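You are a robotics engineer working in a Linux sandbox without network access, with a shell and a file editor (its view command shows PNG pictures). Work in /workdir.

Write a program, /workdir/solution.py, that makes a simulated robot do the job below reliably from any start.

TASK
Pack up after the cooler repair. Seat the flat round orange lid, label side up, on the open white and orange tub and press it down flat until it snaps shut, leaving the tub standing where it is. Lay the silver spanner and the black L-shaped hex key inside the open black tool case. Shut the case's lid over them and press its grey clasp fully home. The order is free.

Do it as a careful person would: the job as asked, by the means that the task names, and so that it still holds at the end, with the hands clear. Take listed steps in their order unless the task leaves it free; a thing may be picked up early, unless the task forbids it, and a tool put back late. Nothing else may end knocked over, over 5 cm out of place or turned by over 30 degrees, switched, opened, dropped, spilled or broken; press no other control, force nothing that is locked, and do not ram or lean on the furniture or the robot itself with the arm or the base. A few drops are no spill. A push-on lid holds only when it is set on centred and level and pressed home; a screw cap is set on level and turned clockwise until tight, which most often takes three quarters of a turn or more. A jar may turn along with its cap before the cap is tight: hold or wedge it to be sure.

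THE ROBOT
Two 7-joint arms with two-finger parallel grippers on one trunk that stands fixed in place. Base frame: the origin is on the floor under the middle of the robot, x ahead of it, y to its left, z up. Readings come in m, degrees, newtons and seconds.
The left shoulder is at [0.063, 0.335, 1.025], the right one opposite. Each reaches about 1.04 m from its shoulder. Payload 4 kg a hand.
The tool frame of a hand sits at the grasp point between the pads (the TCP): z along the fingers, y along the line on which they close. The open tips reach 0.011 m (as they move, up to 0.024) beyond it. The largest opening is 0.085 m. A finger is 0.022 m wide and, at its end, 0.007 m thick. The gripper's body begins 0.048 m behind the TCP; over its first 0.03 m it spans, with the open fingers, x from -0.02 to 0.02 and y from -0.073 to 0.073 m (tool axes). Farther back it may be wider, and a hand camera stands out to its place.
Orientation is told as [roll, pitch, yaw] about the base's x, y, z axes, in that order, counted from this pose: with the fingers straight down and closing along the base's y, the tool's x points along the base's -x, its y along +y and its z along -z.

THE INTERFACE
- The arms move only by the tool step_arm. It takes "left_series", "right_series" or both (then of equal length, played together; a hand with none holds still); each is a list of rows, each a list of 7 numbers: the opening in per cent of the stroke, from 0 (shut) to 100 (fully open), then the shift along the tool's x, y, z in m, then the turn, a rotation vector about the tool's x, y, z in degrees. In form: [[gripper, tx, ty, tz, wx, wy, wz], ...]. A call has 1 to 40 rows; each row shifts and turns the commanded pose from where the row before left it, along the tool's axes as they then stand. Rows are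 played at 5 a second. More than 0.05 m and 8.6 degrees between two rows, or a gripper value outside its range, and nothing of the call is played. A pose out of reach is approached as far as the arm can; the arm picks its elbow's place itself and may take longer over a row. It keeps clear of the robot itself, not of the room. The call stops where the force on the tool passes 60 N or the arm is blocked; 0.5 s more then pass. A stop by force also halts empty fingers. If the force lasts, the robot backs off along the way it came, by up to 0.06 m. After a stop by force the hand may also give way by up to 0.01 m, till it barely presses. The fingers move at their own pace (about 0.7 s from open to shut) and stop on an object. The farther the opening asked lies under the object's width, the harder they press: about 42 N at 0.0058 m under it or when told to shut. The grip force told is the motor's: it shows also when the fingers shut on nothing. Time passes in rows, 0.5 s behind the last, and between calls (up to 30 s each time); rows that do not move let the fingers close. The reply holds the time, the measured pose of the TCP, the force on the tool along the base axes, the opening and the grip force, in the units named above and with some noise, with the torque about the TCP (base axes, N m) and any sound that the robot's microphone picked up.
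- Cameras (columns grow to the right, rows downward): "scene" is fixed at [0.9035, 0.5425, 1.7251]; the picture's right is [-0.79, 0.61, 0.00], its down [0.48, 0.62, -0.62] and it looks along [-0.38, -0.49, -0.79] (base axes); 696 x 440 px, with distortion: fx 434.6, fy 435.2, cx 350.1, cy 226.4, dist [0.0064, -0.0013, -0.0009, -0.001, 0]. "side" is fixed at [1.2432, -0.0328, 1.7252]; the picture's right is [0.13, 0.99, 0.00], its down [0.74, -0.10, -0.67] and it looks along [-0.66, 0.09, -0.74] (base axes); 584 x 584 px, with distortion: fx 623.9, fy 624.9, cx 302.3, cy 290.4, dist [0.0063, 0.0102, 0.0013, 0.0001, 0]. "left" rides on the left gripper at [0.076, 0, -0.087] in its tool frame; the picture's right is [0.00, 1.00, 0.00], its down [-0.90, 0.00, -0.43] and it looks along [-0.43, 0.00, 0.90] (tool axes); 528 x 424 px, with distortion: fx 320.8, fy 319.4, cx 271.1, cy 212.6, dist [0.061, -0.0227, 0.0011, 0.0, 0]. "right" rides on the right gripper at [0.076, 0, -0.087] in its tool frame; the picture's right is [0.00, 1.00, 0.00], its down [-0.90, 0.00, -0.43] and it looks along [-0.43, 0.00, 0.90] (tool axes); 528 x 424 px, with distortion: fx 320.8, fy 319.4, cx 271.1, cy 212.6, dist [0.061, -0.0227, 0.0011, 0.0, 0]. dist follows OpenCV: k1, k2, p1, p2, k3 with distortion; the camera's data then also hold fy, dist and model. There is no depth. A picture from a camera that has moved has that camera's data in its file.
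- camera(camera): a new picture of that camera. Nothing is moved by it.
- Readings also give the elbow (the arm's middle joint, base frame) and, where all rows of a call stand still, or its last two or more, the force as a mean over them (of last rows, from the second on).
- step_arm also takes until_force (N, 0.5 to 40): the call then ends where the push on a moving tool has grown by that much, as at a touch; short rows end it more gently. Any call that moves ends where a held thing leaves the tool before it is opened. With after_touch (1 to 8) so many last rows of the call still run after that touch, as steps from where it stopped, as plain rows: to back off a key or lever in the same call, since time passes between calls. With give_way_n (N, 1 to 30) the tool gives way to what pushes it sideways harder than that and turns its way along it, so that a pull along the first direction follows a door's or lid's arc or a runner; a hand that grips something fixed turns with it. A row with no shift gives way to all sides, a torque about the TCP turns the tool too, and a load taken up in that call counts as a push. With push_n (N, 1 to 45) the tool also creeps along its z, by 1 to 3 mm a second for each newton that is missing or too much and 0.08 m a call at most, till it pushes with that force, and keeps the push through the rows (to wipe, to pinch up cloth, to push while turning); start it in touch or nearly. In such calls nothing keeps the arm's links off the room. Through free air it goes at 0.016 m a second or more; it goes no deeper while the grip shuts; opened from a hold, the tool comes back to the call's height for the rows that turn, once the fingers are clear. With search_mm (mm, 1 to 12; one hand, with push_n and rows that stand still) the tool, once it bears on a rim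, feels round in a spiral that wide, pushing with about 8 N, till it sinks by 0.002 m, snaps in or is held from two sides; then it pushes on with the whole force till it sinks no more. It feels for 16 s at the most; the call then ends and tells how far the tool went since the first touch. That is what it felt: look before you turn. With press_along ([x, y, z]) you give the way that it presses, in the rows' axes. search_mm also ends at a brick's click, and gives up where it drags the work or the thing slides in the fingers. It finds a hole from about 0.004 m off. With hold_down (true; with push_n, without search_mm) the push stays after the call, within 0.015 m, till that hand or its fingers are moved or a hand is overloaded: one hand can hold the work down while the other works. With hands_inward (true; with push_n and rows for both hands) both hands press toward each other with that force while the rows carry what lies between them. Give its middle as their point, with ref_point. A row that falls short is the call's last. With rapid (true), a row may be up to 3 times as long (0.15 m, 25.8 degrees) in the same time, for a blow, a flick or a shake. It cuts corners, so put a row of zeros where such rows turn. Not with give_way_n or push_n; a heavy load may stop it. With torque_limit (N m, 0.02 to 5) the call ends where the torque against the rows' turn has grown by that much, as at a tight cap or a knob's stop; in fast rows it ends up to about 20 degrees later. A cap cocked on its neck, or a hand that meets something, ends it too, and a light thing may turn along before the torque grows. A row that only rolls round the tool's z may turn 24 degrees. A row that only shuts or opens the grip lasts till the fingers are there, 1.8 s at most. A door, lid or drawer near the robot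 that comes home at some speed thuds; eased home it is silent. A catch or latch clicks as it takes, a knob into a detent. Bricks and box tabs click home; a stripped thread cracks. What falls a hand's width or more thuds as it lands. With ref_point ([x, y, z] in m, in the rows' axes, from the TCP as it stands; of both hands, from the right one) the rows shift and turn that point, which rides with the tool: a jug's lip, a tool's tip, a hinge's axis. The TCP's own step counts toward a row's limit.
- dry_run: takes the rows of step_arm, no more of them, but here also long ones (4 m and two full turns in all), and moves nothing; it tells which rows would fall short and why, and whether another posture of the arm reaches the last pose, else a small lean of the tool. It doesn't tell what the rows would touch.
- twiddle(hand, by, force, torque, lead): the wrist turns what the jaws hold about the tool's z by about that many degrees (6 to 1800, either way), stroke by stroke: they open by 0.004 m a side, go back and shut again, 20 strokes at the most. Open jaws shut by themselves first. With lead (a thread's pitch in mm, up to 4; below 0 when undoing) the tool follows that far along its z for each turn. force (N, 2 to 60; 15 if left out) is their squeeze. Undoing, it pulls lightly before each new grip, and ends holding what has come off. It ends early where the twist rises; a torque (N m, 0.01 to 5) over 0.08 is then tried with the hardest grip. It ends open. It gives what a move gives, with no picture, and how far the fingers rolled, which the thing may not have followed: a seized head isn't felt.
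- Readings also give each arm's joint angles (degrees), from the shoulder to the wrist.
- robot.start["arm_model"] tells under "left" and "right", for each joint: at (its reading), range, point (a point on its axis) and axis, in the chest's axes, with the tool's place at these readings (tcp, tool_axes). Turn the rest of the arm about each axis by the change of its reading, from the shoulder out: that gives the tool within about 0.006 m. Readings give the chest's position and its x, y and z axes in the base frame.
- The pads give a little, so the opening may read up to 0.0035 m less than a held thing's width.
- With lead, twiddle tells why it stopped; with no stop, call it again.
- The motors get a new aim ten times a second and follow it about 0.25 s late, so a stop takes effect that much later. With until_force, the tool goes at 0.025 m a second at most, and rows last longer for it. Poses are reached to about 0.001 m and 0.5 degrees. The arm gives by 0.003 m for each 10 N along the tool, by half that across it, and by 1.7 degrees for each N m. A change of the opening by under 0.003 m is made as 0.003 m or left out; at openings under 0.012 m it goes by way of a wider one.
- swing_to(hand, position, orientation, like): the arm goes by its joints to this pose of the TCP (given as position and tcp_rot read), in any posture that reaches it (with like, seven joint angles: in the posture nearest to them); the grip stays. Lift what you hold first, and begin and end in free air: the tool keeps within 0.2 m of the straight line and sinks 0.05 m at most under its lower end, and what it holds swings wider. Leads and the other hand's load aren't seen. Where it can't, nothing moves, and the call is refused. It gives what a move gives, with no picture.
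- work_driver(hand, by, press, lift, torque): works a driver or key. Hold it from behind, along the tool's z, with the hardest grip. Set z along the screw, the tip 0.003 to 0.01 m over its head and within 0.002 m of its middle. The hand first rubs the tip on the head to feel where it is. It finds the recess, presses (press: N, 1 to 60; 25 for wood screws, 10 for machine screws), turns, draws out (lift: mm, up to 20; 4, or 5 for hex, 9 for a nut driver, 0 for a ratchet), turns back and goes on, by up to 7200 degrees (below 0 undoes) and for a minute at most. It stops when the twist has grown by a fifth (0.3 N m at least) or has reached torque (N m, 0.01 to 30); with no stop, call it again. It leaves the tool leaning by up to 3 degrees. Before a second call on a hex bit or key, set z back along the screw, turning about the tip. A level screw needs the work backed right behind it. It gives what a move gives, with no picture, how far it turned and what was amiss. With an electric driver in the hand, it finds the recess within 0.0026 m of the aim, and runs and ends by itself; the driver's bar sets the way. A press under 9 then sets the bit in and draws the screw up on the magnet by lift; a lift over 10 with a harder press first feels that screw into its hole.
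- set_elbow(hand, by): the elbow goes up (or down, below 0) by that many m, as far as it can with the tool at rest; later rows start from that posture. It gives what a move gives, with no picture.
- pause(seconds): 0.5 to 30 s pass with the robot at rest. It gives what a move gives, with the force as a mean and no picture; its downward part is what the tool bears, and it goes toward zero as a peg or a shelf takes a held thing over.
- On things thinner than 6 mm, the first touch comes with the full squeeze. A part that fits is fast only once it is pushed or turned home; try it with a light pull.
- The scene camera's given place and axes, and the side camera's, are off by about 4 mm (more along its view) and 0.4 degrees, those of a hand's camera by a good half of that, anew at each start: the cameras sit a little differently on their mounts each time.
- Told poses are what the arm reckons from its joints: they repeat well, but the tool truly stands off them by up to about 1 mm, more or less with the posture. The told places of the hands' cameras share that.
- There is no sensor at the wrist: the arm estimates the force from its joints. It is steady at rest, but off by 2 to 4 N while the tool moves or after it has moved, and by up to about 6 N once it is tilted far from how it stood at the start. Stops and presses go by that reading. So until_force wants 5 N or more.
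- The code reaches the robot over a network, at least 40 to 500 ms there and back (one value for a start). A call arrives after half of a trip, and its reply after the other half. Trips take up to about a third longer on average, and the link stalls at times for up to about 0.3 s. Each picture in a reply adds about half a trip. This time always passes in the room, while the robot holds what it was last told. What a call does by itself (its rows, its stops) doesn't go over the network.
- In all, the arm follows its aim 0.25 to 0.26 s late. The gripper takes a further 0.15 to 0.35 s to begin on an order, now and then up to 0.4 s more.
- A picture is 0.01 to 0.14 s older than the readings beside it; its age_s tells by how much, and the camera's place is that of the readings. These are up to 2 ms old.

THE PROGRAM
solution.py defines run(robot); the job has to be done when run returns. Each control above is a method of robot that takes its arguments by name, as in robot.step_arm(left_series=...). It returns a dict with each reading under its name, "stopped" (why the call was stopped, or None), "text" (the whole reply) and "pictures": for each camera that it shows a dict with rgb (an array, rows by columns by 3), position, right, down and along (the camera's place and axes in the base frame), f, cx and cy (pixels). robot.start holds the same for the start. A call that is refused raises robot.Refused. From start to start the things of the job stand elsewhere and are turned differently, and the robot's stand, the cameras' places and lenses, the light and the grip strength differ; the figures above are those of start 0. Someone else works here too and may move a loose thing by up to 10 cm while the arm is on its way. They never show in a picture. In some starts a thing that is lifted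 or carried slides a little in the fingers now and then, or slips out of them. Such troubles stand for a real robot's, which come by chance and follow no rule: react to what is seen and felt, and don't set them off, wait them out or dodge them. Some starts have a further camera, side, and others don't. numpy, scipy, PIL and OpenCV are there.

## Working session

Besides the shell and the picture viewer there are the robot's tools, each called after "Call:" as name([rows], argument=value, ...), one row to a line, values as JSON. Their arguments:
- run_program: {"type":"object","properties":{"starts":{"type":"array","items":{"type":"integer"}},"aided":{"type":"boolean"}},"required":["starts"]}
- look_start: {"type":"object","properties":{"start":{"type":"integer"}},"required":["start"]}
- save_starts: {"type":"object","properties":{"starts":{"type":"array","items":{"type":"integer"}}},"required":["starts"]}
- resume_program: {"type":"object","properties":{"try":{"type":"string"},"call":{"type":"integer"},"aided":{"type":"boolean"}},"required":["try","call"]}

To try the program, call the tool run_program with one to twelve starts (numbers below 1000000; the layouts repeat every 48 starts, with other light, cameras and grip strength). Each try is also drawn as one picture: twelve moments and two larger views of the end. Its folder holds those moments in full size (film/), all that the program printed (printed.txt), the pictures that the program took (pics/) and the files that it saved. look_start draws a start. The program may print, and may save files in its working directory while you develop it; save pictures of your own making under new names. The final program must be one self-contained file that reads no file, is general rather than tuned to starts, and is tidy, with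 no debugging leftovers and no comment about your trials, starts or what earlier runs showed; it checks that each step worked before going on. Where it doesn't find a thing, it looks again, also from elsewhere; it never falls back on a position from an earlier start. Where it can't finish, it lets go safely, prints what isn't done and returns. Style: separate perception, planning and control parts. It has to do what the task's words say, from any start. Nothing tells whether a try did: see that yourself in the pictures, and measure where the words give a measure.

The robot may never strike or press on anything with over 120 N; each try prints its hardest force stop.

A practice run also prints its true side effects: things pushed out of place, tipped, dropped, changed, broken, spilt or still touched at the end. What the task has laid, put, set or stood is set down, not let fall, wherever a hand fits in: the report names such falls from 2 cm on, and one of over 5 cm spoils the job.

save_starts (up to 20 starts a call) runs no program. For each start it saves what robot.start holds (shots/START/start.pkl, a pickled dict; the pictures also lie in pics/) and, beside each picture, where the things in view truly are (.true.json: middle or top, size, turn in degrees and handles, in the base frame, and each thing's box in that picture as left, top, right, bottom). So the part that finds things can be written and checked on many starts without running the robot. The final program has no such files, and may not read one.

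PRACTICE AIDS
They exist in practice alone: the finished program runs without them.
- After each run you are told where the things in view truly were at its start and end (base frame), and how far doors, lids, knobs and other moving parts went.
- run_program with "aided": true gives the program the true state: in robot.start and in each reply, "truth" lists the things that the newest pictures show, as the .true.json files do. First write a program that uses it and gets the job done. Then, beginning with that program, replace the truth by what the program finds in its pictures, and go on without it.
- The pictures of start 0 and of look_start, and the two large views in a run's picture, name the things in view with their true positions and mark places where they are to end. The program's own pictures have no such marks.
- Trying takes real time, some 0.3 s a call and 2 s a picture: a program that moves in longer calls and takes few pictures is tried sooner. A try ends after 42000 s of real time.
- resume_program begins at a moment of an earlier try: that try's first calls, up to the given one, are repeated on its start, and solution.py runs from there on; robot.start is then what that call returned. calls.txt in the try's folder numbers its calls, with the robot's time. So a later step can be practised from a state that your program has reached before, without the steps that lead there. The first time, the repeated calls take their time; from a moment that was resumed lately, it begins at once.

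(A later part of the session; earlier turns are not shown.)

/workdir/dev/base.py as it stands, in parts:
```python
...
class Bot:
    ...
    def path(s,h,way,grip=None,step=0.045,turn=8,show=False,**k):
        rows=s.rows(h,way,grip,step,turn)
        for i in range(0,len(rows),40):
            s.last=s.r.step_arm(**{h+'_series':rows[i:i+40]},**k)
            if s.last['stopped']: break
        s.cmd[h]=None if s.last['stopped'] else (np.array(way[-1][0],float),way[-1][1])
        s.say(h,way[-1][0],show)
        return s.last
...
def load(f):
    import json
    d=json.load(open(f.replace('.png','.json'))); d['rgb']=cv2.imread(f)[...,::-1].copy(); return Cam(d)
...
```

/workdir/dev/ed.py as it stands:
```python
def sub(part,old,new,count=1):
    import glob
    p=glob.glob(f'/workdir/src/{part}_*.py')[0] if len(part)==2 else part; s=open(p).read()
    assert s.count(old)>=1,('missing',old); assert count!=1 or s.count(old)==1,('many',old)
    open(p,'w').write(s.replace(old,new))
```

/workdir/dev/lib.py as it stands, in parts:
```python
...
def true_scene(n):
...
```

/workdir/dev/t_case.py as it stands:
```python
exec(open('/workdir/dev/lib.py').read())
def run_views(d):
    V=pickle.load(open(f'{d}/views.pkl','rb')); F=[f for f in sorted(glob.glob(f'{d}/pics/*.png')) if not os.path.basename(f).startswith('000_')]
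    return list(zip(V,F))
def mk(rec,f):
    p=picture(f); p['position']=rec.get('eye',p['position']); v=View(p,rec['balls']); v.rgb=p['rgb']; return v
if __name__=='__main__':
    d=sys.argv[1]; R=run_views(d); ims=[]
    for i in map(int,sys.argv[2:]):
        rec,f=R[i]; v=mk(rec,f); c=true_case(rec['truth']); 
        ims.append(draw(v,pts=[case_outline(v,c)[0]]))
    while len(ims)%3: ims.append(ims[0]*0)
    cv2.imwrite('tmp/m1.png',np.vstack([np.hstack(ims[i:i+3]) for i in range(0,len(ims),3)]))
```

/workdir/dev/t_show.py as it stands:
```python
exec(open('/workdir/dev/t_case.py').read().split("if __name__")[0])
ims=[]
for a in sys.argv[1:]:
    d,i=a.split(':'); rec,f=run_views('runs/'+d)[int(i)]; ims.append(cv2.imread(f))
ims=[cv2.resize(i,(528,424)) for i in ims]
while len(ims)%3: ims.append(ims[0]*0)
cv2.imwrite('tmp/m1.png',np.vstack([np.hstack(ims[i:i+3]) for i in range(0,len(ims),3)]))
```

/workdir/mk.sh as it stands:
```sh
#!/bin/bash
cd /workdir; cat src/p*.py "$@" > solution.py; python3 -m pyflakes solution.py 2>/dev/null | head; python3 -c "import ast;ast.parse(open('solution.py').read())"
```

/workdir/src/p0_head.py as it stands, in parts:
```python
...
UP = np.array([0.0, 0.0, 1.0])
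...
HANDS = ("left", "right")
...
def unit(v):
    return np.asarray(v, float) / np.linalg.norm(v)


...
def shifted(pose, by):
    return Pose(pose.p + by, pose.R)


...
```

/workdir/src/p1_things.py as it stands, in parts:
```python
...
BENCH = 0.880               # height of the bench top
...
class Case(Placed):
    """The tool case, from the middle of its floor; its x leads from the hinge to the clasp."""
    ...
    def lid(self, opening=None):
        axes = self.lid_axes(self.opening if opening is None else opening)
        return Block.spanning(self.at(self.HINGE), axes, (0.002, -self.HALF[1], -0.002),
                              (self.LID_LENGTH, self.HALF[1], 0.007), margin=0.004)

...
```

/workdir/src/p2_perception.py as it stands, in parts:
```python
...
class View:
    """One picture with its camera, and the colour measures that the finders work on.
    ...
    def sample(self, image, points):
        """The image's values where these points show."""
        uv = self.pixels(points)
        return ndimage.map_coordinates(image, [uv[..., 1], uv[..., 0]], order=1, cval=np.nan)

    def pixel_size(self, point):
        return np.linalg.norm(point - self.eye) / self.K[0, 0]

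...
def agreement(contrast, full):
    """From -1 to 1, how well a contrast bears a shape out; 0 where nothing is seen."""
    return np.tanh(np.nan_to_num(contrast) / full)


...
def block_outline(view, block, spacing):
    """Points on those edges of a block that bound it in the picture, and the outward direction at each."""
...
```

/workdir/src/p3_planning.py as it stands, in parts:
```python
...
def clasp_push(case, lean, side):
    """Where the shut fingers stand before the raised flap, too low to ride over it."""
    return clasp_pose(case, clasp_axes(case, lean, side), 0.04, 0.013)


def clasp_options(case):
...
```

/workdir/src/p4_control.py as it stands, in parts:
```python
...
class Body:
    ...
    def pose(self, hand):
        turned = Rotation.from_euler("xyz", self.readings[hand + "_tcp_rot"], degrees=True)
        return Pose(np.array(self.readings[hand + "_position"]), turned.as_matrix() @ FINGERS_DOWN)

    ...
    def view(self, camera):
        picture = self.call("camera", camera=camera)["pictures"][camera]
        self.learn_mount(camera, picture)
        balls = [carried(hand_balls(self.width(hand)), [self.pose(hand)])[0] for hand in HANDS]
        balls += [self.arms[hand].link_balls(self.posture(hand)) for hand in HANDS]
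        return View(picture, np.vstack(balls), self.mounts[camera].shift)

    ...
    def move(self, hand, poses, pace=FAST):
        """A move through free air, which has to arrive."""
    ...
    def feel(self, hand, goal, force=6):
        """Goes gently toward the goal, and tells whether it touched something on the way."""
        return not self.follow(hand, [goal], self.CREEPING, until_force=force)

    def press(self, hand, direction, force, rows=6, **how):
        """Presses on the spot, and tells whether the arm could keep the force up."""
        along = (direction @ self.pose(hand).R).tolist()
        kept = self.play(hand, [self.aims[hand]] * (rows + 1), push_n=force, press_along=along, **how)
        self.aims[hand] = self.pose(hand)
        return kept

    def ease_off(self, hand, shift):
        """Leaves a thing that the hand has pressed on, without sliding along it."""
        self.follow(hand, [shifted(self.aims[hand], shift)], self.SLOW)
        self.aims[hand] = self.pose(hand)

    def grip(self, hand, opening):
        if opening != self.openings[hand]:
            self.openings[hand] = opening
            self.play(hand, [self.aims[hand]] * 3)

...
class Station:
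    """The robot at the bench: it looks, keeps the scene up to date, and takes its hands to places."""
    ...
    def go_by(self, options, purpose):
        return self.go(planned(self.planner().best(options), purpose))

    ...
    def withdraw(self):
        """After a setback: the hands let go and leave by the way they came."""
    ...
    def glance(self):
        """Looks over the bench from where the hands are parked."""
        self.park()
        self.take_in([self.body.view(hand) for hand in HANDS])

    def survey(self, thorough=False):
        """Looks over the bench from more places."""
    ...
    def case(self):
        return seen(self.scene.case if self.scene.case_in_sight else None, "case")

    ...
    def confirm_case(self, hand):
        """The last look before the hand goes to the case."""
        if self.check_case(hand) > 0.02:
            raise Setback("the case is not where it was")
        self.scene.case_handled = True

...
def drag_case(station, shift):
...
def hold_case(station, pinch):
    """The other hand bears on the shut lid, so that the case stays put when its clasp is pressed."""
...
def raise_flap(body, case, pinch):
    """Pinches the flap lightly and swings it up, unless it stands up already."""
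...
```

```bash
cd /workdir && cat > dev/t_open.py <<'EOF'
exec(open('/workdir/dev/t_case.py').read().split("if __name__")[0])
def lid_edges(view,case,opening,mode):
    pts,out=block_outline(view,case.lid(opening),0.012); keep=pts[:,2]>BENCH+0.05; pts,out=pts[keep],out[keep]
    gap=(1.5 if view.hand else 3)*view.pixel_size(case.origin)+0.002
    a,b=view.sample(view.shade,np.stack([pts-gap*out,pts+gap*out]))
    return agreement(b-a,0.5).sum(),np.isfinite(a-b).sum()
def prep(v,hand):
    v.hand=hand; v.shade=np.log(v.bright+0.05)+np.clip(v.tint,0,1); return v
def est(V,c):
    O=np.arange(85,107,1.0); r=np.array([[lid_edges(v,c,o,0) for v in V] for o in O]); s=r[...,0].sum(1); i=s.argmax(); return O[i],s[i],r[i,:,1].sum()
rng=np.random.default_rng(0)
if sys.argv[1]=='runs':
    rows=[]
    for d,kind,g,c in pickle.load(open('/workdir/tmp/caseset.pkl','rb')):
        V=[prep(mk(*x),x[0]['camera'] in HANDS) for x in g]; c0=Case(*c); c=Case(c[0]+rng.normal(0,0.002),c[1]+rng.normal(0,0.002),c[2]+rng.normal(0,0.8),c[3])
        o,s,n=est([v for v in V if v.hand][:2],c); o2,s2,n2=est(V,c)
        rows.append((c0.opening>5,s/max(n,1),s,abs(o-c0.opening),d,kind,len(V),round(c0.yaw),c0.opening,o,n,o2,round(s2),n2))
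    op=[r for r in rows if r[0]]; sh=[r for r in rows if not r[0]]
    print('open err pct',np.percentile([r[3] for r in op],[50,75,90,100]))
    for r in sorted(op,key=lambda r:-r[3])[:10]: print('err',*[round(x,2) if isinstance(x,float) else x for x in r[1:]])
    for r in sorted(op,key=lambda r:r[2])[:10]: print('low',*[round(x,2) if isinstance(x,float) else x for x in r[1:]])
    for r in sorted(sh,key=lambda r:-r[2])[:8]: print('shut',*[round(x,2) if isinstance(x,float) else x for x in r[1:]])
else:
    for n in range(36):
        st,sc=true_scene(n); c=sc.case; o=[]
        for cam in('scene','side'):
            if cam in st['pictures']:
                a,s,k=est([prep(View(st['pictures'][cam]),False)],c); o.append(f'{cam} {a-c.opening:+.0f} {s:.0f}/{k}')
        print(n,round(c.yaw),c.opening,*o)
EOF
python3 dev/t_open.py runs; python3 dev/t_open.py shots
```

```text
open err pct [ 1.   2.   3.2 20. ]
err 0.09 3.44 20.0 030_start10 glance 2 -2 105.0 85.0 39.0 85.0 3 39.0
err 0.08 3.1 19.0 030_start10 glance 2 -2 105.0 86.0 39.0 86.0 3 39.0
err 0.17 1.88 19.0 030_start4 glance 5 -23 105.0 86.0 11.0 86.0 25 140.0
err 0.04 1.58 8.0 030_start10 glance 2 -3 105.0 97.0 38.0 97.0 2 38.0
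err 0.8 32.7 5.9 021_start19 glance 3 141 92.1 98.0 41.0 92.0 65 87.0
err 0.63 25.34 5.9 024_start19 glance 3 141 92.1 98.0 40.0 90.0 64 85.0
err 0.7 28.52 5.9 024_start19 glance 2 141 92.1 98.0 41.0 98.0 29 41.0
err 0.59 24.77 5.8 021_start19 glance 2 141 92.2 98.0 42.0 98.0 25 42.0
err 0.12 5.51 3.2 021_start8 glance 2 1 92.2 89.0 45.0 89.0 6 45.0
err 0.98 30.28 3.2 027_start3 glance 5 80 92.2 89.0 31.0 90.0 96 103.0
low 0.04 1.58 8.0 030_start10 glance 2 -3 105.0 97.0 38.0 97.0 2 38.0
low 0.17 1.88 19.0 030_start4 glance 5 -23 105.0 86.0 11.0 86.0 25 140.0
low 0.49 2.45 2.0 030_start4 glance 4 -23 105.0 103.0 5.0 87.0 15 107.0
low 0.54 2.69 2.0 030_start4 glance 2 -23 105.0 103.0 5.0 103.0 3 5.0
low 0.08 3.1 19.0 030_start10 glance 2 -2 105.0 86.0 39.0 86.0 3 39.0
low 0.09 3.44 20.0 030_start10 glance 2 -2 105.0 85.0 39.0 85.0 3 39.0
low 0.68 4.75 2.0 030_start4 glance 2 -23 105.0 103.0 7.0 103.0 5 7.0
low 0.12 5.51 3.2 021_start8 glance 2 1 92.2 89.0 45.0 89.0 6 45.0
low 0.15 6.95 2.1 024_start8 glance 2 1 92.1 90.0 45.0 90.0 7 45.0
low 0.19 7.27 0.1 030_start10 glance 5 -3 92.1 92.0 38.0 92.0 111 182.0
shut 0.54 38.73 103.0 030_start10 glance 2 -1 -0.0 103.0 72.0 103.0 39 72.0
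shut 0.61 36.12 103.0 030_start10 glance 2 -1 -0.0 103.0 59.0 103.0 36 59.0
shut 0.4 23.35 106.0 030_start5 glance 2 95 -0.0 106.0 59.0 106.0 23 59.0
shut 0.4 22.19 95.0 021_start1 glance 2 -111 -0.0 95.0 56.0 95.0 22 56.0
shut 0.39 21.18 94.0 024_start1 glance 2 -111 -0.0 94.0 54.0 94.0 21 54.0
shut 0.61 19.62 104.0 021_start8 glance 2 1 -0.0 104.0 32.0 104.0 20 32.0
shut 0.54 19.47 103.0 021_start8 glance 2 3 -0.0 103.0 36.0 103.0 19 36.0
shut 0.37 19.09 93.0 021_start1 glance 2 -111 -0.0 93.0 52.0 93.0 19 52.0
0 -73 92.1 scene -3 15/48.0 side -4 28/48.0
1 -111 92.1 scene +2 36/48.0 side -0 29/48.0
2 -10 92.1 scene +2 28/48.0 side -1 25/48.0
3 80 92.1 scene -0 28/48.0 side -3 29/48.0
4 -23 105.0 scene +1 15/48.0 side -12 14/48.0
5 96 92.1 scene +3 3/48.0 side -0 23/48.0
6 91 92.1 scene +2 26/48.0 side -0 48/48.0
7 155 92.1 scene -3 31/48.0 side -2 45/48.0
8 1 92.1 scene -1 29/48.0 side -0 48/48.0
9 -148 92.1 scene +2 48/48.0 side -1 32/48.0
10 -3 92.1 scene -0 24/48.0 side -2 47/48.0
11 70 92.1 scene -6 42/48.0 side -5 16/48.0
12 89 92.1 scene +13 22/48.0 side -3 30/48.0
13 121 92.1 scene +1 47/48.0 side -0 26/48.0
14 -66 92.1 scene -1 26/48.0 side +1 47/48.0
15 -36 92.1 scene -2 19/48.0 side -4 34/48.0
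16 -91 92.1 scene +4 46/48.0 side +4 39/48.0
17 14 92.1 scene -7 16/48.0 side -4 13/48.0
18 -169 92.1 scene +2 43/48.0 side +1 40/48.0
19 141 92.1 scene -0 48/48.0 side -1 27/48.0
20 -20 105.0 scene -8 29/48.0 side +1 28/48.0
21 -178 92.1 scene -3 18/48.0 side +2 48/48.0
22 70 92.1 scene -1 36/48.0 side -0 13/48.0
23 -123 92.1 scene -1 41/48.0 side -0 33/48.0
24 152 92.1 scene -0 33/48.0 side -1 48/48.0
25 73 92.1 scene -4 46/48.0 side +1 47/48.0
26 -89 92.1 scene +2 16/48.0 side +3 47/48.0
27 -87 92.1 scene +14 22/48.0 side -2 17/48.0
28 7 92.1 scene -7 9/48.0 side +2 35/48.0
29 -51 92.1 scene -2 24/48.0 side -5 37/48.0
30 -4 92.1 scene -1 46/48.0 side -1 43/48.0
31 -87 105.0 scene -2 35/48.0 side -2 20/48.0
32 -3 91.5 scene -2 38/48.0 side +0 48/48.0
33 -87 92.1 scene -2 44/48.0 side -2 38/48.0
34 14 92.1 scene -5 24/48.0 side +1 39/48.0
35 -112 92.1 scene -2 48/48.0 side -0 33/48.0
```

```bash
cd /workdir && T=runs/030_start4/trace.txt; n=$(grep -n "take_lid" $T | head -1 | cut -d: -f1); sed -n "$((n-12)),\$p" $T | cut -c1-230; T=runs/030_start6/trace.txt;  n=$(grep -n "hold_case" $T | head -1 | cut -d: -f1);  sed -n "$((n-30)),$((n+32))p" $T | sed 's/| spanner[^|]*//; s/| hex key[^|]*//; s/|  case lid \[\[[^]]*\]/| L/; s/<close_clasp//' | grep -v "find_lid\|find_tub\|plan_holding" | cut -c1-260
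```

```text
168 347 draw_along<slide_lid<seal_tub l [0.4618, 0.3212, 0.9128] F [2.4, -0.9, 9.3] w 0.0    | lid [[0.463 0.321 0.885] -90.0 0]
169 349 move<slide_lid<seal_tub l [0.459, 0.3217, 1.0297] F [0.1, -1.5, 0.5] w 0.0    | lid [[0.462 0.321 0.885] -90.0 0]
170 351 grip<slide_lid<seal_tub l [0.459, 0.3217, 1.0297] F [-0.1, -1.3, 0.6] w 0.0851   
171 VIEW 49 left slide_lid<seal_tub<carry_out 
      find_lid [0.4632 0.3216 0.8895] 0.0s
      find_bench_edge [0.4336 0.6498] -0.2  0.0s
172 355 move<travel<go l [0.4386, 0.3587, 1.349] F [-0.7, -2.3, 0.8] w 0.0851   
173 356 move<travel<go l [0.4395, 0.3599, 1.3506] F [-0.7, -2.6, 0.3] w 0.0851   
      plan_lid_grip left 0.99 {} 3.6s
174 364 swing<travel<go l [0.3587, 0.4117, 1.0794] F [-0.3, 0.0, 0.8] w 0.0851   
175 367 swing<travel<go l [0.3263, 0.4383, 1.0866] F [0.2, -0.6, 1.3] w 0.0851   
176 370 swing<travel<go l [0.369, 0.3956, 0.8858] F [-1.6, 0.0, -0.5] w 0.0851   
177 371 grip<take_lid<lay_lid l [0.369, 0.3956, 0.8854] F [-0.9, 1.1, 0.0] w 0.0381   
178 375 feel<take_lid<lay_lid l [0.4039, 0.361, 0.8855] F [0.1, -0.3, -0.2] w 0.0381   
179 377 grip<take_lid<lay_lid l [0.4038, 0.361, 0.8855] F [0.1, -0.5, 0.0] w 0.0093    | lid [[0.462 0.321 0.885] -90.0 1]
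180 380 move<take_lid<lay_lid l [0.4538, 0.3606, 0.9806] F [-1.0, -1.2, 0.5] w 0.0093    | lid [[0.512 0.321 0.98] -90.0 1]
181 384 move<travel<go l [0.6519, 0.3571, 1.0449] F [-1.5, -1.3, 0.4] w 0.0093    | lid [[0.71 0.317 1.044] -90.0 1]
      plan_watching right 1.04 {} 0.1s
182 388 move<travel<go r [0.6491, 0.0995, 1.1947] F [0.6, 0.5, 0.1] w 0.0851    | lid [[0.709 0.317 1.044] -90.0 1]
183 VIEW 50 right bring_lid<lower_lid<lay_lid  | lid [[0.709 0.318 1.044] -90.0 1]
      find_lid [0.8356 0.3088 1.0484] 0.0s
      find_tub [0.8074 0.2196 0.969 ] 0.1s
75 142 move<travel<go r [0.7284, -0.0207, 1.0418] F [0.6, -0.3, -1.0] w 0.0852   
76 VIEW 30 right check_case<confirm_case<drag_case 
      find_case [ 0.7572 -0.0055] 91.2 0 0.6s
77 145 grip<drag_case r [0.7275, -0.0198, 1.0395] F [1.0, -0.6, 0.4] w 0.0605   
78 146 move<come_down_on<drag_case r [0.7624, -0.0039, 0.9531] F [-0.9, -1.2, 0.1] w 0.0605   
79 149 feel<come_down_on<drag_case r [0.762, -0.0042, 0.9343] F [0.1, -1.1, 1.8] w 0.0605 stopped in row 9 (right hand): the force on the tool changed by as muc   | L -0.0]
80 152 draw_along<drag_case r [0.7241, -0.0033, 0.9348] F [5.2, 0.1, 10.4] w 0.0576    | L -0.0] | ase clasp [[0.718 0.112 0.889] 75.0] | case body [[0.738 -0.002 0.893] 91.0 0]
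81 153 ease_off<drag_case r [0.7187, -0.0035, 0.9432] F [1.2, 0.2, -0.9] w 0.0595 stopped in row 4 (right hand): the held thing left the tool; the comma   | L -0.0] | ase clasp [[0.716 0.112 0.889] 75.0] | case body [[0.736 -0.002 0.893] 91.0 0]
82 155 move<drag_case r [0.6881, -0.0198, 1.0402] F [0.1, -1.6, -1.1] w 0.0595   
83 156 grip<travel<go r [0.6882, -0.0197, 1.0403] F [-0.1, -1.3, -0.9] w 0.0852   
84 161 move<travel<go r [0.4409, -0.3798, 1.35] F [-0.5, -1.0, -1.0] w 0.0852   
      find_mount [ 0.8 -0.4 -4.9] 0.58 0.0s
85 VIEW 31 left glance<carry_out 
86 VIEW 32 right glance<carry_out 
      find_case [ 0.7222 -0.0076] 91.6 0 0.7s
      plan_clasping left 0.47 {'lean': -24, 'side': -1} 0.2s
      plan_case_shift [-0.  0.  0.] 0.2s
      plan_clasping left 0.47 {'lean': -24, 'side': -1} 0.2s
87 166 move<travel<go l [0.7179, 0.1743, 1.0038] F [0.4, -0.7, 2.1] w 0.0852   
88 167 move<travel<go l [0.7166, 0.1772, 1.0009] F [-0.6, -1.1, 2.3] w 0.0852   
      find_mount [ 0.9 -0.5 -4.6] 0.86 0.0s
89 VIEW 33 left check_case<confirm_case 
      find_case [ 0.7192 -0.0126] 91.2 0 0.6s
90 172 move<travel<go r [0.6914, -0.0346, 1.0364] F [0.9, 0.4, 0.0] w 0.0852   
91 173 move<travel<go r [0.6904, -0.0374, 1.0348] F [-0.3, -0.8, 0.1] w 0.0852   
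92 175 grip<hold_case r [0.6906, -0.0374, 1.0345] F [-0.1, -0.8, 0.1] w 0.0   
93 177 move<come_down_on<hold_case r [0.7209, -0.0231, 0.9576] F [-0.4, -0.8, -0.3] w 0.0   
94 180 feel<come_down_on<hold_case r [0.7205, -0.0232, 0.9391] F [-0.7, -0.9, 1.0] w 0.0 stopped in row 9 (right hand): the force on the tool changed by as muc  
95 182 press<hold_case r [0.7219, -0.0225, 0.9389] F [-7.6, -5.4, 25.1] w 0.0    | L -0.0] | ase clasp [[0.717 0.113 0.889] 75.0] | case body [[0.737 -0.001 0.893] 91.0 0]
96 183 press<hold_case r [0.7223, -0.0221, 0.9389] F [-10.5, -7.4, 38.0] w 0.0    | L -0.0] | ase clasp [[0.718 0.114 0.889] 75.0] | case body [[0.738 -0.001 0.893] 91.0 0]
97 VIEW 34 left check_case<confirm_case 
      find_case [ 0.7217 -0.0016] 91.2 0 0.6s
98 186 grip<raise_flap l [0.7164, 0.1768, 1.0008] F [-0.1, 0.1, 1.5] w 0.0427   
99 188 move<raise_flap l [0.7175, 0.1428, 0.9444] F [1.3, 0.0, 0.8] w 0.0427   
100 189 move<raise_flap l [0.7186, 0.1408, 0.9463] F [1.1, 0.5, 1.3] w 0.0427   
101 192 feel<raise_flap l [0.7185, 0.1402, 0.9104] F [0.0, 0.2, 2.1] w 0.0427    | case body [[0.738 0.0 0.893] 91.0 0]
102 194 grip<raise_flap l [0.7185, 0.1416, 0.9104] F [1.5, 1.9, 2.7] w 0.0281    | L -0.0] | ase clasp [[0.719 0.114 0.889] 74.8] | case body [[0.739 0.0 0.893] 91.0 0]
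103 197 raise_flap<carry_out l [0.7186, 0.1329, 0.9296] F [-1.4, 0.8, 0.4] w 0.0281    | ase clasp [[0.719 0.112 0.9] 30.9]
104 198 grip<raise_flap l [0.7185, 0.1321, 0.9294] F [0.6, -0.5, -0.2] w 0.0432    | ase clasp [[0.719 0.112 0.9] 30.2]
105 200 move<press_clasp l [0.7178, 0.1677, 0.9217] F [0.7, -2.5, -0.2] w 0.0432   
106 202 grip<press_clasp l [0.7187, 0.1677, 0.922] F [-0.2, -0.4, 0.2] w 0.0    | ase clasp [[0.719 0.112 0.9] 30.3]
107 206 feel<press_clasp l [0.7194, 0.1307, 0.922] F [0.0, 2.6, 1.4] w 0.0 stopped in row 16 (left hand): the force on the tool changed by as muc   | ase clasp [[0.719 0.108 0.904] 8.5]
108 206 ease_off<press_clasp l [0.7187, 0.1355, 0.9218] F [-0.7, 1.3, 0.7] w 0.0    | ase clasp [[0.719 0.108 0.904] 8.6]
109 207 move<press_clasp l [0.7194, 0.1364, 0.9314] F [-0.7, -0.3, 0.2] w 0.0   
110 209 feel<press_clasp l [0.7193, 0.1319, 0.9321] F [0.4, 3.1, -0.3] w 0.0 stopped in row 5 (left hand): the force on the tool changed by as much   | ase clasp [[0.719 0.108 0.904] 8.4]
111 211 press<press_clasp l [0.72, 0.1313, 0.931] F [-1.8, 12.4, 2.2] w 0.0    | ase clasp [[0.719 0.108 0.904] 7.5]
112 213 press<press_clasp l [0.7219, 0.129, 0.9302] F [-0.7, 17.4, 5.2] w 0.0    | L -0.0] | ase clasp [[0.721 0.106 0.904] 7.0] | case body [[0.741 -0.002 0.893] 91.0 0]
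113 214 press<press_clasp l [0.7235, 0.1227, 0.9288] F [-3.0, 20.7, 6.8] w 0.0    | L -0.0] | ase clasp [[0.723 0.1 0.904] 6.8] | case body [[0.744 -0.008 0.893] 91.0 0]
114 216 press<press_clasp l [0.7252, 0.1171, 0.9271] F [-1.2, 25.4, 9.2] w 0.0    | tool case [92.0] | L -0.0] | ase clasp [[0.725 0.095 0.904] 6.7] | case body [[0.745 -0.013 0.893] 92.0 0]
115 218 press<press_clasp l [0.7264, 0.1117, 0.9238] F [-4.4, 29.7, 13.4] w 0.0    | L -0.0] | ase clasp [[0.725 0.091 0.904] 7.0] | case body [[0.747 -0.017 0.893] 92.0 0]
116 220 press<press_clasp l [0.7299, 0.1063, 0.9066] F [-2.0, 5.0, 2.6] w 0.0 stopped in row 6 (left hand): the arm was blocked; the commanded pose    | L -0.0] | ase clasp [[0.726 0.091 0.902] 17.5] | case body [[0.747 -0.019 0.893] 92.0 0]
117 222 ease_off<press_clasp l [0.7286, 0.142, 0.9165] F [-0.6, -0.6, 0.0] w 0.0    | L -0.0] | ase clasp [[0.725 0.095 0.903] 10.8] | case body [[0.747 -0.014 0.893] 92.0 0]
118 224 move<press_clasp l [0.7175, 0.1749, 1.0019] F [0.6, 1.0, 0.6] w 0.0   
119 226 ease_off<carry_out r [0.721, -0.0225, 0.9492] F [0.5, -1.4, -0.7] w 0.0    | L -0.0] | ase clasp [[0.718 0.1 0.903] 10.8] | case body [[0.74 -0.008 0.893] 92.0 0]
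120 228 move<carry_out r [0.6915, -0.0359, 1.0342] F [0.4, -0.3, -0.1] w 0.0   
      SETBACK 0 the clasp did not click
121 230 grip<travel<go r [0.6914, -0.0364, 1.0348] F [0.5, -0.3, 0.1] w 0.0852   
122 234 move<travel<go r [0.4415, -0.3802, 1.3494] F [0.5, -1.0, -1.4] w 0.0852   
```

```bash
cd /workdir && cat > dev/t_clasp.py <<'EOF'
import sys,glob,re
for d in sys.argv[1:]:
  for f in sorted(glob.glob(f'/workdir/runs/{d}*/trace.txt')):
    lean=None; rows=[]; hold=None; cl=None
    for l in open(f):
        m=re.search(r"plan_clasping (\w+) \S+ \{'lean': (\S+), 'side': (\S+)\}",l)
        if m: lean=m.groups()
        m=re.search(r"ase clasp \[\[([^]]*)\] (\S+)\]",l)
        if m: cl=m.group(2)
        m=re.search(r"press<hold_case.* F \[(.*?)\]",l)
        if m: hold=m.group(1)
        m=re.search(r"press<press_clasp\S* \w \[(.*?)\] F \[(.*?)\]",l)
        if m:
            p=eval(m.group(1)); F=eval(m.group(2))
            if not rows: p0=p
            rows.append(f"{(F[0]**2+F[1]**2)**.5:.0f}N,{((p[0]-p0[0])**2+(p[1]-p0[1])**2)**.5*1000:.0f}mm,z{(p[2]-.88)*1000:.0f},{cl}"+(' CLICK' if 'click' in l else '')+(' BLK' if 'blocked' in l else ''))
        elif rows and 'press_clasp' in l: print(f.split('/')[-2],lean,'hold',hold,' | '.join(rows)); rows=[]
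EOF
python3 dev/t_clasp.py 021 022 023 024 025 026 027 030; python3 dev/t_show.py 030_start4:50
```

```text
021_start0 ('left', '18', '1') hold -0.4, -0.4, 1.3 1N,0mm,z44,73.8 | 5N,18mm,z41,75.0 | 6N,35mm,z41,75.0 | 7N,55mm,z41,75.0 | 11N,75mm,z40,75.0 | 2N,91mm,z41,75.0 BLK | 17N,111mm,z41,75.0
021_start0 ('left', '10', '1') hold -0.3, -1.9, 0.5 3N,0mm,z43,8.0 | 4N,15mm,z38,7.8 | 5N,40mm,z29,7.7 | 8N,66mm,z25,16.1 | 22N,75mm,z26,16.1 | 29N,81mm,z26,16.5 | 35N,85mm,z25,16.7
021_start19 ('left', '0', '-1') hold -9.5, -8.6, 41.5 1N,0mm,z44,19.2 | 11N,6mm,z40,6.5 | 18N,10mm,z38,5.2 | 22N,17mm,z35,-0.0 CLICK
021_start8 ('left', '18', '1') hold -9.5, -10.2, 42.2 6N,0mm,z47,7.8 | 15N,1mm,z47,6.0 | 19N,5mm,z48,-0.0 CLICK
024_start0 ('left', '18', '1') hold -8.5, -12.4, 38.4 9N,0mm,z53,6.5 | 17N,6mm,z53,-0.0 CLICK
024_start1 ('right', '-24', '-1') hold -10.1, 2.5, 29.8 9N,0mm,z66,7.6 | 11N,16mm,z59,11.3
024_start1 ('right', '-24', '1') hold -10.3, 1.3, 29.8 11N,0mm,z53,6.0 | 15N,9mm,z54,-0.0 CLICK
024_start19 ('left', '0', '-1') hold -9.5, -8.8, 38.4 12N,0mm,z53,6.3 | 15N,5mm,z51,5.8 | 21N,11mm,z50,-0.0 CLICK
024_start8 ('left', '24', '1') hold -6.9, -9.4, 38.2 13N,0mm,z53,6.3 | 19N,4mm,z54,-0.0 CLICK
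026_start2 ('right', '10', '1') hold -9.4, 5.4, 37.6 14N,0mm,z51,6.8 | 19N,1mm,z52,6.0 | 19N,8mm,z52,-0.0 CLICK
027_start2 ('right', '10', '1') hold -10.7, 7.8, 38.0 13N,0mm,z51,6.9 | 19N,1mm,z51,5.9 | 25N,5mm,z52,5.3 | 28N,11mm,z52,-0.0 CLICK
030_start10 ('left', '24', '1') hold -9.7, -8.5, 38.5 13N,0mm,z55,-0.0 CLICK
030_start3 ('left', '0', '1') hold -5.3, -6.8, 37.7 13N,0mm,z50,5.9 | 17N,4mm,z50,-0.0 CLICK
030_start4 ('right', '18', '-1') hold -7.6, 9.8, 37.5 14N,0mm,z52,7.2 | 18N,2mm,z53,6.4 | 23N,5mm,z53,5.8 | 29N,11mm,z53,-0.0 CLICK
030_start5 ('left', '0', '1') hold -8.5, -2.3, 38.6 11N,0mm,z49,6.6 | 19N,3mm,z49,5.3 | 20N,10mm,z49,-0.0 CLICK
030_start6 ('left', '-24', '-1') hold -10.5, -7.4, 38.0 13N,0mm,z51,7.5 | 17N,3mm,z50,7.0 | 21N,9mm,z49,6.8 | 25N,15mm,z47,6.7 | 30N,21mm,z44,7.0 | 5N,27mm,z27,17.5 BLK
030_start6 ('left', '-24', '-1') hold -10.4, -7.4, 37.9 12N,0mm,z51,7.4 | 17N,4mm,z50,7.1 | 22N,8mm,z50,6.5 | 27N,17mm,z46,6.7 | 31N,23mm,z44,6.8 | 5N,26mm,z27,17.4 BLK
030_start6 ('left', '-12', '-1') hold -11.4, -4.8, 38.1 13N,0mm,z55,7.3 | 16N,4mm,z54,7.0 | 22N,10mm,z53,6.7 | 24N,16mm,z52,6.4 | 30N,25mm,z50,6.3 | 7N,31mm,z41,7.6 BLK
030_start6 ('left', '-24', '-1') hold -7.1, -5.0, 29.7 11N,0mm,z51,7.5 | 16N,3mm,z51,7.1 | 19N,9mm,z50,6.8 | 27N,16mm,z48,6.4 | 29N,31mm,z46,6.7 | 4N,33mm,z26,17.7 BLK
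030_start6 ('left', '-24', '-1') hold -8.9, -5.7, 37.6 12N,0mm,z50,7.4 | 17N,3mm,z50,7.0 | 20N,10mm,z50,6.8 | 28N,13mm,z50,6.1 | 32N,19mm,z48,6.3 | 6N,21mm,z34,8.5 BLK
030_start6 ('left', '-12', '1') hold -8.6, -5.2, 37.7 12N,0mm,z55,7.4 | 17N,5mm,z55,6.9 | 20N,11mm,z55,6.6 | 29N,14mm,z55,6.0 | 33N,21mm,z54,5.6 | 8N,24mm,z47,7.8 BLK
030_start6 ('left', '-12', '-1') hold -10.0, -5.8, 37.5 12N,0mm,z55,7.5 | 17N,4mm,z55,6.9 | 23N,8mm,z55,6.4 | 27N,13mm,z54,6.1 | 31N,20mm,z53,6.0 | 7N,23mm,z45,7.5 BLK
030_start6 ('left', '-12', '1') hold -10.9, -5.3, 37.5 11N,0mm,z55,7.3 | 18N,3mm,z56,6.7 | 22N,8mm,z56,6.4 | 28N,13mm,z55,5.9 | 33N,18mm,z55,5.6 | 6N,21mm,z46,7.7 BLK
030_start7 ('left', '-12', '-1') hold -10.3, -3.8, 37.9 12N,0mm,z55,7.5 | 16N,2mm,z54,7.2 | 23N,5mm,z53,6.8 | 27N,11mm,z52,6.6 | 29N,14mm,z50,6.6 | 30N,16mm,z45,6.9
030_start7 ('left', '0', '-1') hold -9.5, -6.5, 38.0 13N,0mm,z49,7.2 | 18N,3mm,z49,6.6 | 23N,6mm,z49,6.2 | 26N,11mm,z49,5.7 | 31N,16mm,z49,-0.0 CLICK
```

View /workdir/tmp/m1.png

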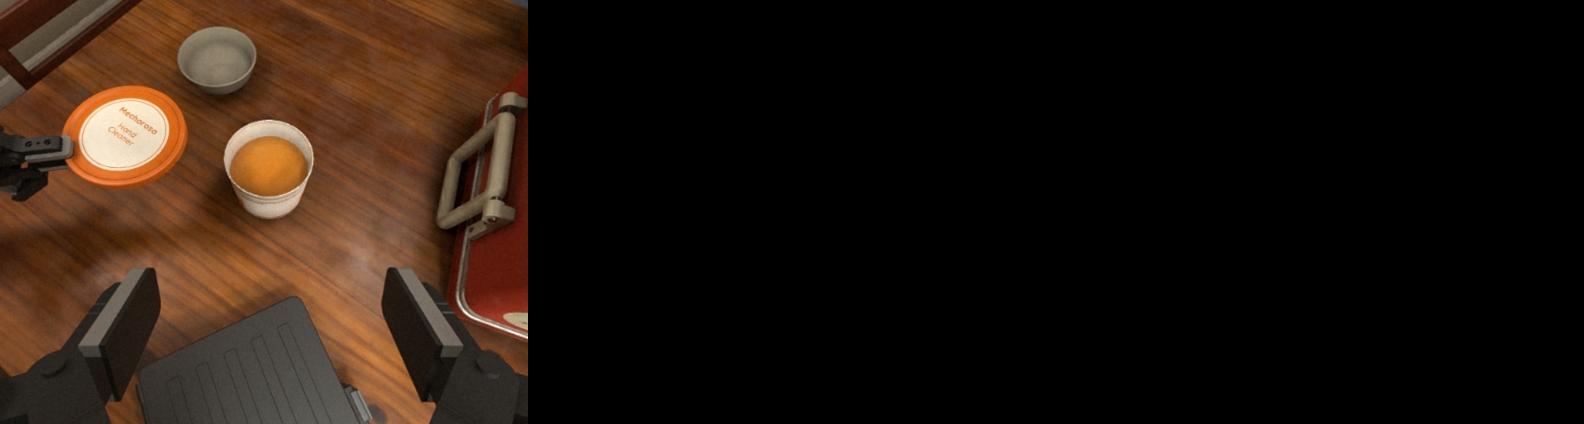

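```bash
cd /workdir && grep -n "" runs/030_start6/calls.txt | sed -n '108,128p' | cut -c1-150; grep -n "" runs/030_start7/calls.txt | head -3 | cut -c1-200; grep -n "plan_clasping" runs/030_start7/trace.txt | head -3;  grep  "VIEW" runs/030_start7/trace.txt | grep -n "glance\|confirm" | cut -c1-80
```

```text
108:108 167.1 s step_arm
109:109 167.2 s camera
110:110 168.1 s dry_run
111:111 168.2 s dry_run
112:112 172.0 s step_arm
113:113 173.0 s step_arm
114:114 174.9 s step_arm
115:115 177.3 s step_arm
116:116 179.8 s step_arm
117:117 181.6 s step_arm
118:118 183.4 s step_arm
119:119 183.5 s camera
120:120 186.4 s step_arm
121:121 188.0 s step_arm
122:122 188.8 s step_arm
123:123 191.7 s step_arm
124:124 193.5 s step_arm
125:125 197.1 s step_arm
126:126 198.5 s step_arm
127:127 200.1 s step_arm
128:128 201.7 s step_arm
1:1 0.3 s dry_run
2:2 0.6 s dry_run
3:3 6.0 s step_arm
190:      plan_clasping left 0.24 {'lean': -12, 'side': -1} 2.3s
196:      plan_clasping left 0.24 {'lean': -12, 'side': -1} 2.3s
249:      plan_clasping left 0.14 {'lean': 0, 'side': -1} 2.8s
7:13 VIEW 6 left glance<carry_out 
8:14 VIEW 7 right glance<carry_out 
12:24 VIEW 11 left glance<carry_out 
13:25 VIEW 12 right glance<carry_out 
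17:37 VIEW 16 left glance<carry_out 
18:38 VIEW 17 right glance<carry_out 
29:63 VIEW 28 left glance<carry_out 
30:64 VIEW 29 right glance<carry_out 
41:90 VIEW 40 left glance<carry_out 
42:91 VIEW 41 right glance<carry_out 
43:93 VIEW 42 right check_case<confirm_case<shut_case 
44:103 VIEW 43 left glance<carry_out 
45:104 VIEW 44 right glance<carry_out 
46:106 VIEW 45 left check_case<confirm_case<close_clasp 
47:113 VIEW 46 left check_case<confirm_case<close_clasp 
48:141 VIEW 47 left glance<carry_out 
49:142 VIEW 48 right glance<carry_out 
50:145 VIEW 49 left check_case<confirm_case<close_clasp 
51:152 VIEW 50 left check_case<confirm_case<close_clasp 
52:175 VIEW 51 left glance<carry_out 
53:176 VIEW 52 right glance<carry_out 
54:177 VIEW 53 left glance<carry_out 
55:178 VIEW 54 right glance<carry_out 
```

```bash
cd /workdir && sed -n '96,107p' runs/030_start6/calls.txt | tr '\n' ';'; cat > dev/x_clasp.py <<'EOF'


def run(robot):
    robot.start.setdefault('pictures',{})
    station=Station(robot); body=station.body; scene=station.scene; station.survey()
    def rel(h,p0): p=body.pose(h); return f"{h[0]} d{((p.p-p0.p)*1000).round().astype(int).tolist()} rot{np.degrees(Rotation.from_matrix(p.R@p0.R.T).as_rotvec()).round(1).tolist()} F{body.force(h).round().astype(int).tolist()}"
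    for want,down in ((-12,0.0),(0,0.1),(0,0.25)):
      try:
        station.glance(); opts=[o for o in clasp_options(scene.case) if o.lean==want]
        pinch=station.go_by(opts,'x'); station.confirm_case(pinch.hand); hold=hold_case(station,pinch); station.confirm_case(pinch.hand); body.sounds.clear()
        case=scene.case; raise_flap(body,case,pinch); hand,ahead=pinch.hand,case.axes[:,0]
        before = clasp_push(case, pinch.lean, pinch.side)
        if want<0: before=shifted(before,0.011*UP)
        body.move(hand, [shifted(before, 0.006 * ahead)], body.SLOW); body.grip(hand, 0); body.feel(hand, shifted(before, -0.04 * ahead), 8)
        P={h:body.pose(h) for h in HANDS}; print('LEAN',want,down,pinch.hand,P[hand].p)
        for force in (15,25,33,39,45,45):
            ok=body.press(hand,unit(-ahead-down*UP),force,rows=8)
            cl=[t.get('now') for t in body.readings['truth'] if t['name']=='tool case clasp']
            print('  ',force,ok,cl,body.sounds,*[rel(h,P[h]) for h in HANDS])
            if not ok: break
        body.ease_off(hand, 0.04 * unit(ahead + 0.25 * UP)); body.move(hand, pinch.poses[:1], body.BRISK)
        body.ease_off(hold.hand, 0.05 * UP); body.move(hold.hand, hold.poses[:1], body.BRISK)
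      except Setback as e: print(e); station.withdraw()
EOF
./mk.sh dev/trace.py dev/x_clasp.py
```

```text
96 151.8 s step_arm;97 153.1 s step_arm;98 154.8 s step_arm;99 154.9 s dry_run;100 155.0 s dry_run;101 156.4 s step_arm;102 160.9 s step_arm;103 161.0 s camera;104 161.2 s camera;105 162.9 s dry_run;106 162.9 s dry_run;107 166.4 s step_arm;
```

Call:
resume_program(try="030_start6", call=102, aided=true)

```text
start 6: the program ran to its end; ended at 251 s after 58 calls; force stops 0; side effects: none; picture: runs/031_start6/film.png
truly, at the start (base frame, m): hand cleaner tub middle [0.581, 0.433, 0.925], turned 84.0 degrees; spanner middle [0.708, -0.427, 0.883], turned 175.0 degrees; tool case top [0.75, -0.001, 0.884], turned 91.0 degrees; hex key middle [0.554, -0.395, 0.882], turned -161.0 degrees; tool case lid middle [0.751, -0.108, 1.01], turned to 92.1 degrees (shut 0.0, open 105.0); tool case clasp middle [0.748, 0.117, 0.889], turned to 75.0 degrees (shut 0.0, open 75.0); lid middle [0.52, 0.22, 0.885], turned -90.0 degrees
truly, at the end (base frame, m): hand cleaner tub middle [0.581, 0.433, 0.925], turned 84.0 degrees; spanner middle [0.705, 0.005, 0.887], turned -153.0 degrees; tool case top [0.72, -0.006, 0.884], turned 91.0 degrees; hex key middle [0.685, 0.034, 0.886], turned -175.0 degrees; tool case lid middle [0.72, -0.005, 0.91], turned to -0.0 degrees (shut 0.0, open 105.0); tool case clasp middle [0.717, 0.106, 0.903], turned to 10.8 degrees (shut 0.0, open 75.0)
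truly, parts that move: tool case lid turns from 0 (shut) to 105 (open) degrees: 92.1 at the start, -0 to 92.1 on the way, -0 at the end; tool case clasp turns from 0 (shut) to 75 (open) degrees: 75 at the start, 10.7 to 75 on the way, 10.8 at the end; cooler latch turns from 0 (shut) to 90 (open) degrees: -0 at the start, -0 to -0 on the way, -0 at the end; cooler lid turns from 0 (shut) to 100 (open) degrees: -0 at the start, -0 to -0 on the way, -0 at the end; plain end carrying handle turns from 0 (shut) to 168 (open) degrees: -0 at the start, -0 to -0 on the way, -0 at the end
LEAN -12 0.0 left [0.7189 0.1175 0.9423]
   15 True [10.7] [] l d[0, -24, -4] rot[-0.0, 0.3, -0.1] F[-1, 2, 3] r d[0, 0, 0] rot[0.0, 0.0, 0.0] F[-8, -4, 36]
   25 True [10.7] [] l d[2, -72, -3] rot[-0.0, 0.2, -0.0] F[1, 3, 3] r d[0, 0, 0] rot[0.0, 0.0, 0.0] F[-8, -4, 36]
   33 True [10.7] [] l d[11, -91, -3] rot[-1.8, -0.4, 0.1] F[1, 15, 2] r d[3, -4, 0] rot[3.9, -0.2, -0.1] F[-8, -11, 38]
   39 True [10.7] [] l d[8, -92, -3] rot[-1.9, 0.1, 0.6] F[1, 14, 4] r d[3, -4, 0] rot[3.8, -0.4, -0.0] F[-9, -11, 36]
   45 True [10.7] [] l d[9, -94, -3] rot[-2.2, -0.1, 0.8] F[1, 16, 2] r d[3, -4, 0] rot[4.3, -0.5, -0.2] F[-8, -10, 35]
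   45 True [10.8] [] l d[7, -97, -3] rot[-2.6, 0.3, 0.7] F[1, 17, 4] r d[4, -5, 0] rot[4.3, -1.0, -0.2] F[-7, -14, 37]
no way to x
no way to x
```

```bash
cd /workdir && python3 - <<'EOF'
import sys; sys.path.insert(0,'dev')
from ed import sub
sub('dev/x_clasp.py','((-12,0.0),(0,0.1),(0,0.25)):\n      try:\n','((-12,0.0),(0,0.25),(0,0.1),(10,0.25)):\n      try:\n        if (want,down)==(0,0.25): station.glance(); drag_case(station,np.array([-0.07,0,0]))\n')
sub('dev/x_clasp.py','0.011*UP','0.007*UP')
sub('dev/x_clasp.py','if not ok: break','if not ok or np.linalg.norm(body.pose(hand).p-P[hand].p)>0.05: break')
EOF
./mk.sh dev/trace.py dev/x_clasp.py
```

```text
(no output)
```

Call:
resume_program(try="030_start6", call=102, aided=true)

```text
start 6: the program ran to its end; ended at 392 s after 142 calls; force stops 0; side effects: tool case was pushed out of place; picture: runs/032_start6/film.png
truly, at the start (base frame, m): hand cleaner tub middle [0.581, 0.433, 0.925], turned 84.0 degrees; spanner middle [0.708, -0.427, 0.883], turned 175.0 degrees; tool case top [0.75, -0.001, 0.884], turned 91.0 degrees; hex key middle [0.554, -0.395, 0.882], turned -161.0 degrees; tool case lid middle [0.751, -0.108, 1.01], turned to 92.1 degrees (shut 0.0, open 105.0); tool case clasp middle [0.748, 0.117, 0.889], turned to 75.0 degrees (shut 0.0, open 75.0); lid middle [0.52, 0.22, 0.885], turned -90.0 degrees
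truly, at the end (base frame, m): hand cleaner tub middle [0.581, 0.433, 0.925], turned 84.0 degrees; tool case top [0.648, -0.058, 0.884], turned 90.0 degrees; tool case lid middle [0.648, -0.058, 0.91], turned to -0.0 degrees (shut 0.0, open 105.0); tool case clasp middle [0.648, 0.052, 0.905], turned to 0.0 degrees (shut 0.0, open 75.0)
truly, parts that move: tool case lid turns from 0 (shut) to 105 (open) degrees: 92.1 at the start, -0 to 92.1 on the way, -0 at the end; tool case clasp turns from 0 (shut) to 75 (open) degrees: 75 at the start, -0 to 75 on the way, 0 at the end; plain end carrying handle turns from 0 (shut) to 168 (open) degrees: -0 at the start, -0 to -0 on the way, -0 at the end; cooler latch turns from 0 (shut) to 90 (open) degrees: -0 at the start, -0 to -0 on the way, -0 at the end; cooler lid turns from 0 (shut) to 100 (open) degrees: -0 at the start, -0 to -0 on the way, -0 at the end
LEAN -12 0.0 left [0.7182 0.1276 0.9326]
   15 True [7.0] [] l d[2, -2, 1] rot[0.9, -0.1, 0.5] F[-2, 15, 2] r d[1, -1, 0] rot[-0.1, -0.0, -0.0] F[-6, -5, 38]
   25 True [6.1] [] l d[5, -13, 1] rot[1.5, -0.1, 1.0] F[0, 22, 3] r d[5, -11, 0] rot[-0.8, -0.4, -0.6] F[-2, -11, 38]
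   33 True [-0.0] ['click'] l d[6, -27, 2] rot[2.1, -0.1, 1.2] F[-2, 28, 5] r d[7, -16, 0] rot[-1.2, -0.5, -0.8] F[-2, -17, 38]
   39 False [-0.0] ['click'] l d[10, -35, 2] rot[5.5, -0.8, 1.6] F[-2, 6, 0] r d[8, -16, 0] rot[-1.2, -0.7, -1.0] F[2, -18, 37]
the fingers met something over the clasp
LEAN 0 0.1 left [0.6438 0.1006 0.9295]
   15 True [-0.0] [] l d[0, 0, 0] rot[0.6, 0.1, 0.3] F[-3, 15, 2] r d[0, 0, 0] rot[0.0, 0.0, 0.0] F[-6, -4, 37]
   25 True [-0.0] [] l d[4, -9, 0] rot[0.8, 0.0, 0.9] F[-2, 22, 2] r d[3, -7, 0] rot[-0.6, -0.3, -0.5] F[-4, -10, 37]
   33 True [-0.0] [] l d[6, -19, 0] rot[1.2, -0.1, 1.2] F[0, 30, 7] r d[6, -14, 0] rot[-1.2, -0.4, -0.9] F[-2, -17, 38]
   39 True [-0.0] [] l d[7, -31, 0] rot[1.5, -0.3, 1.2] F[-2, 32, 8] r d[7, -17, 0] rot[-1.4, -0.6, -1.1] F[1, -20, 37]
   45 False [-0.0] [] l d[10, -48, 0] rot[3.3, -0.7, 1.3] F[-4, 6, 2] r d[7, -14, 0] rot[-1.0, -0.7, -1.0] F[2, -17, 37]
no way to x
```

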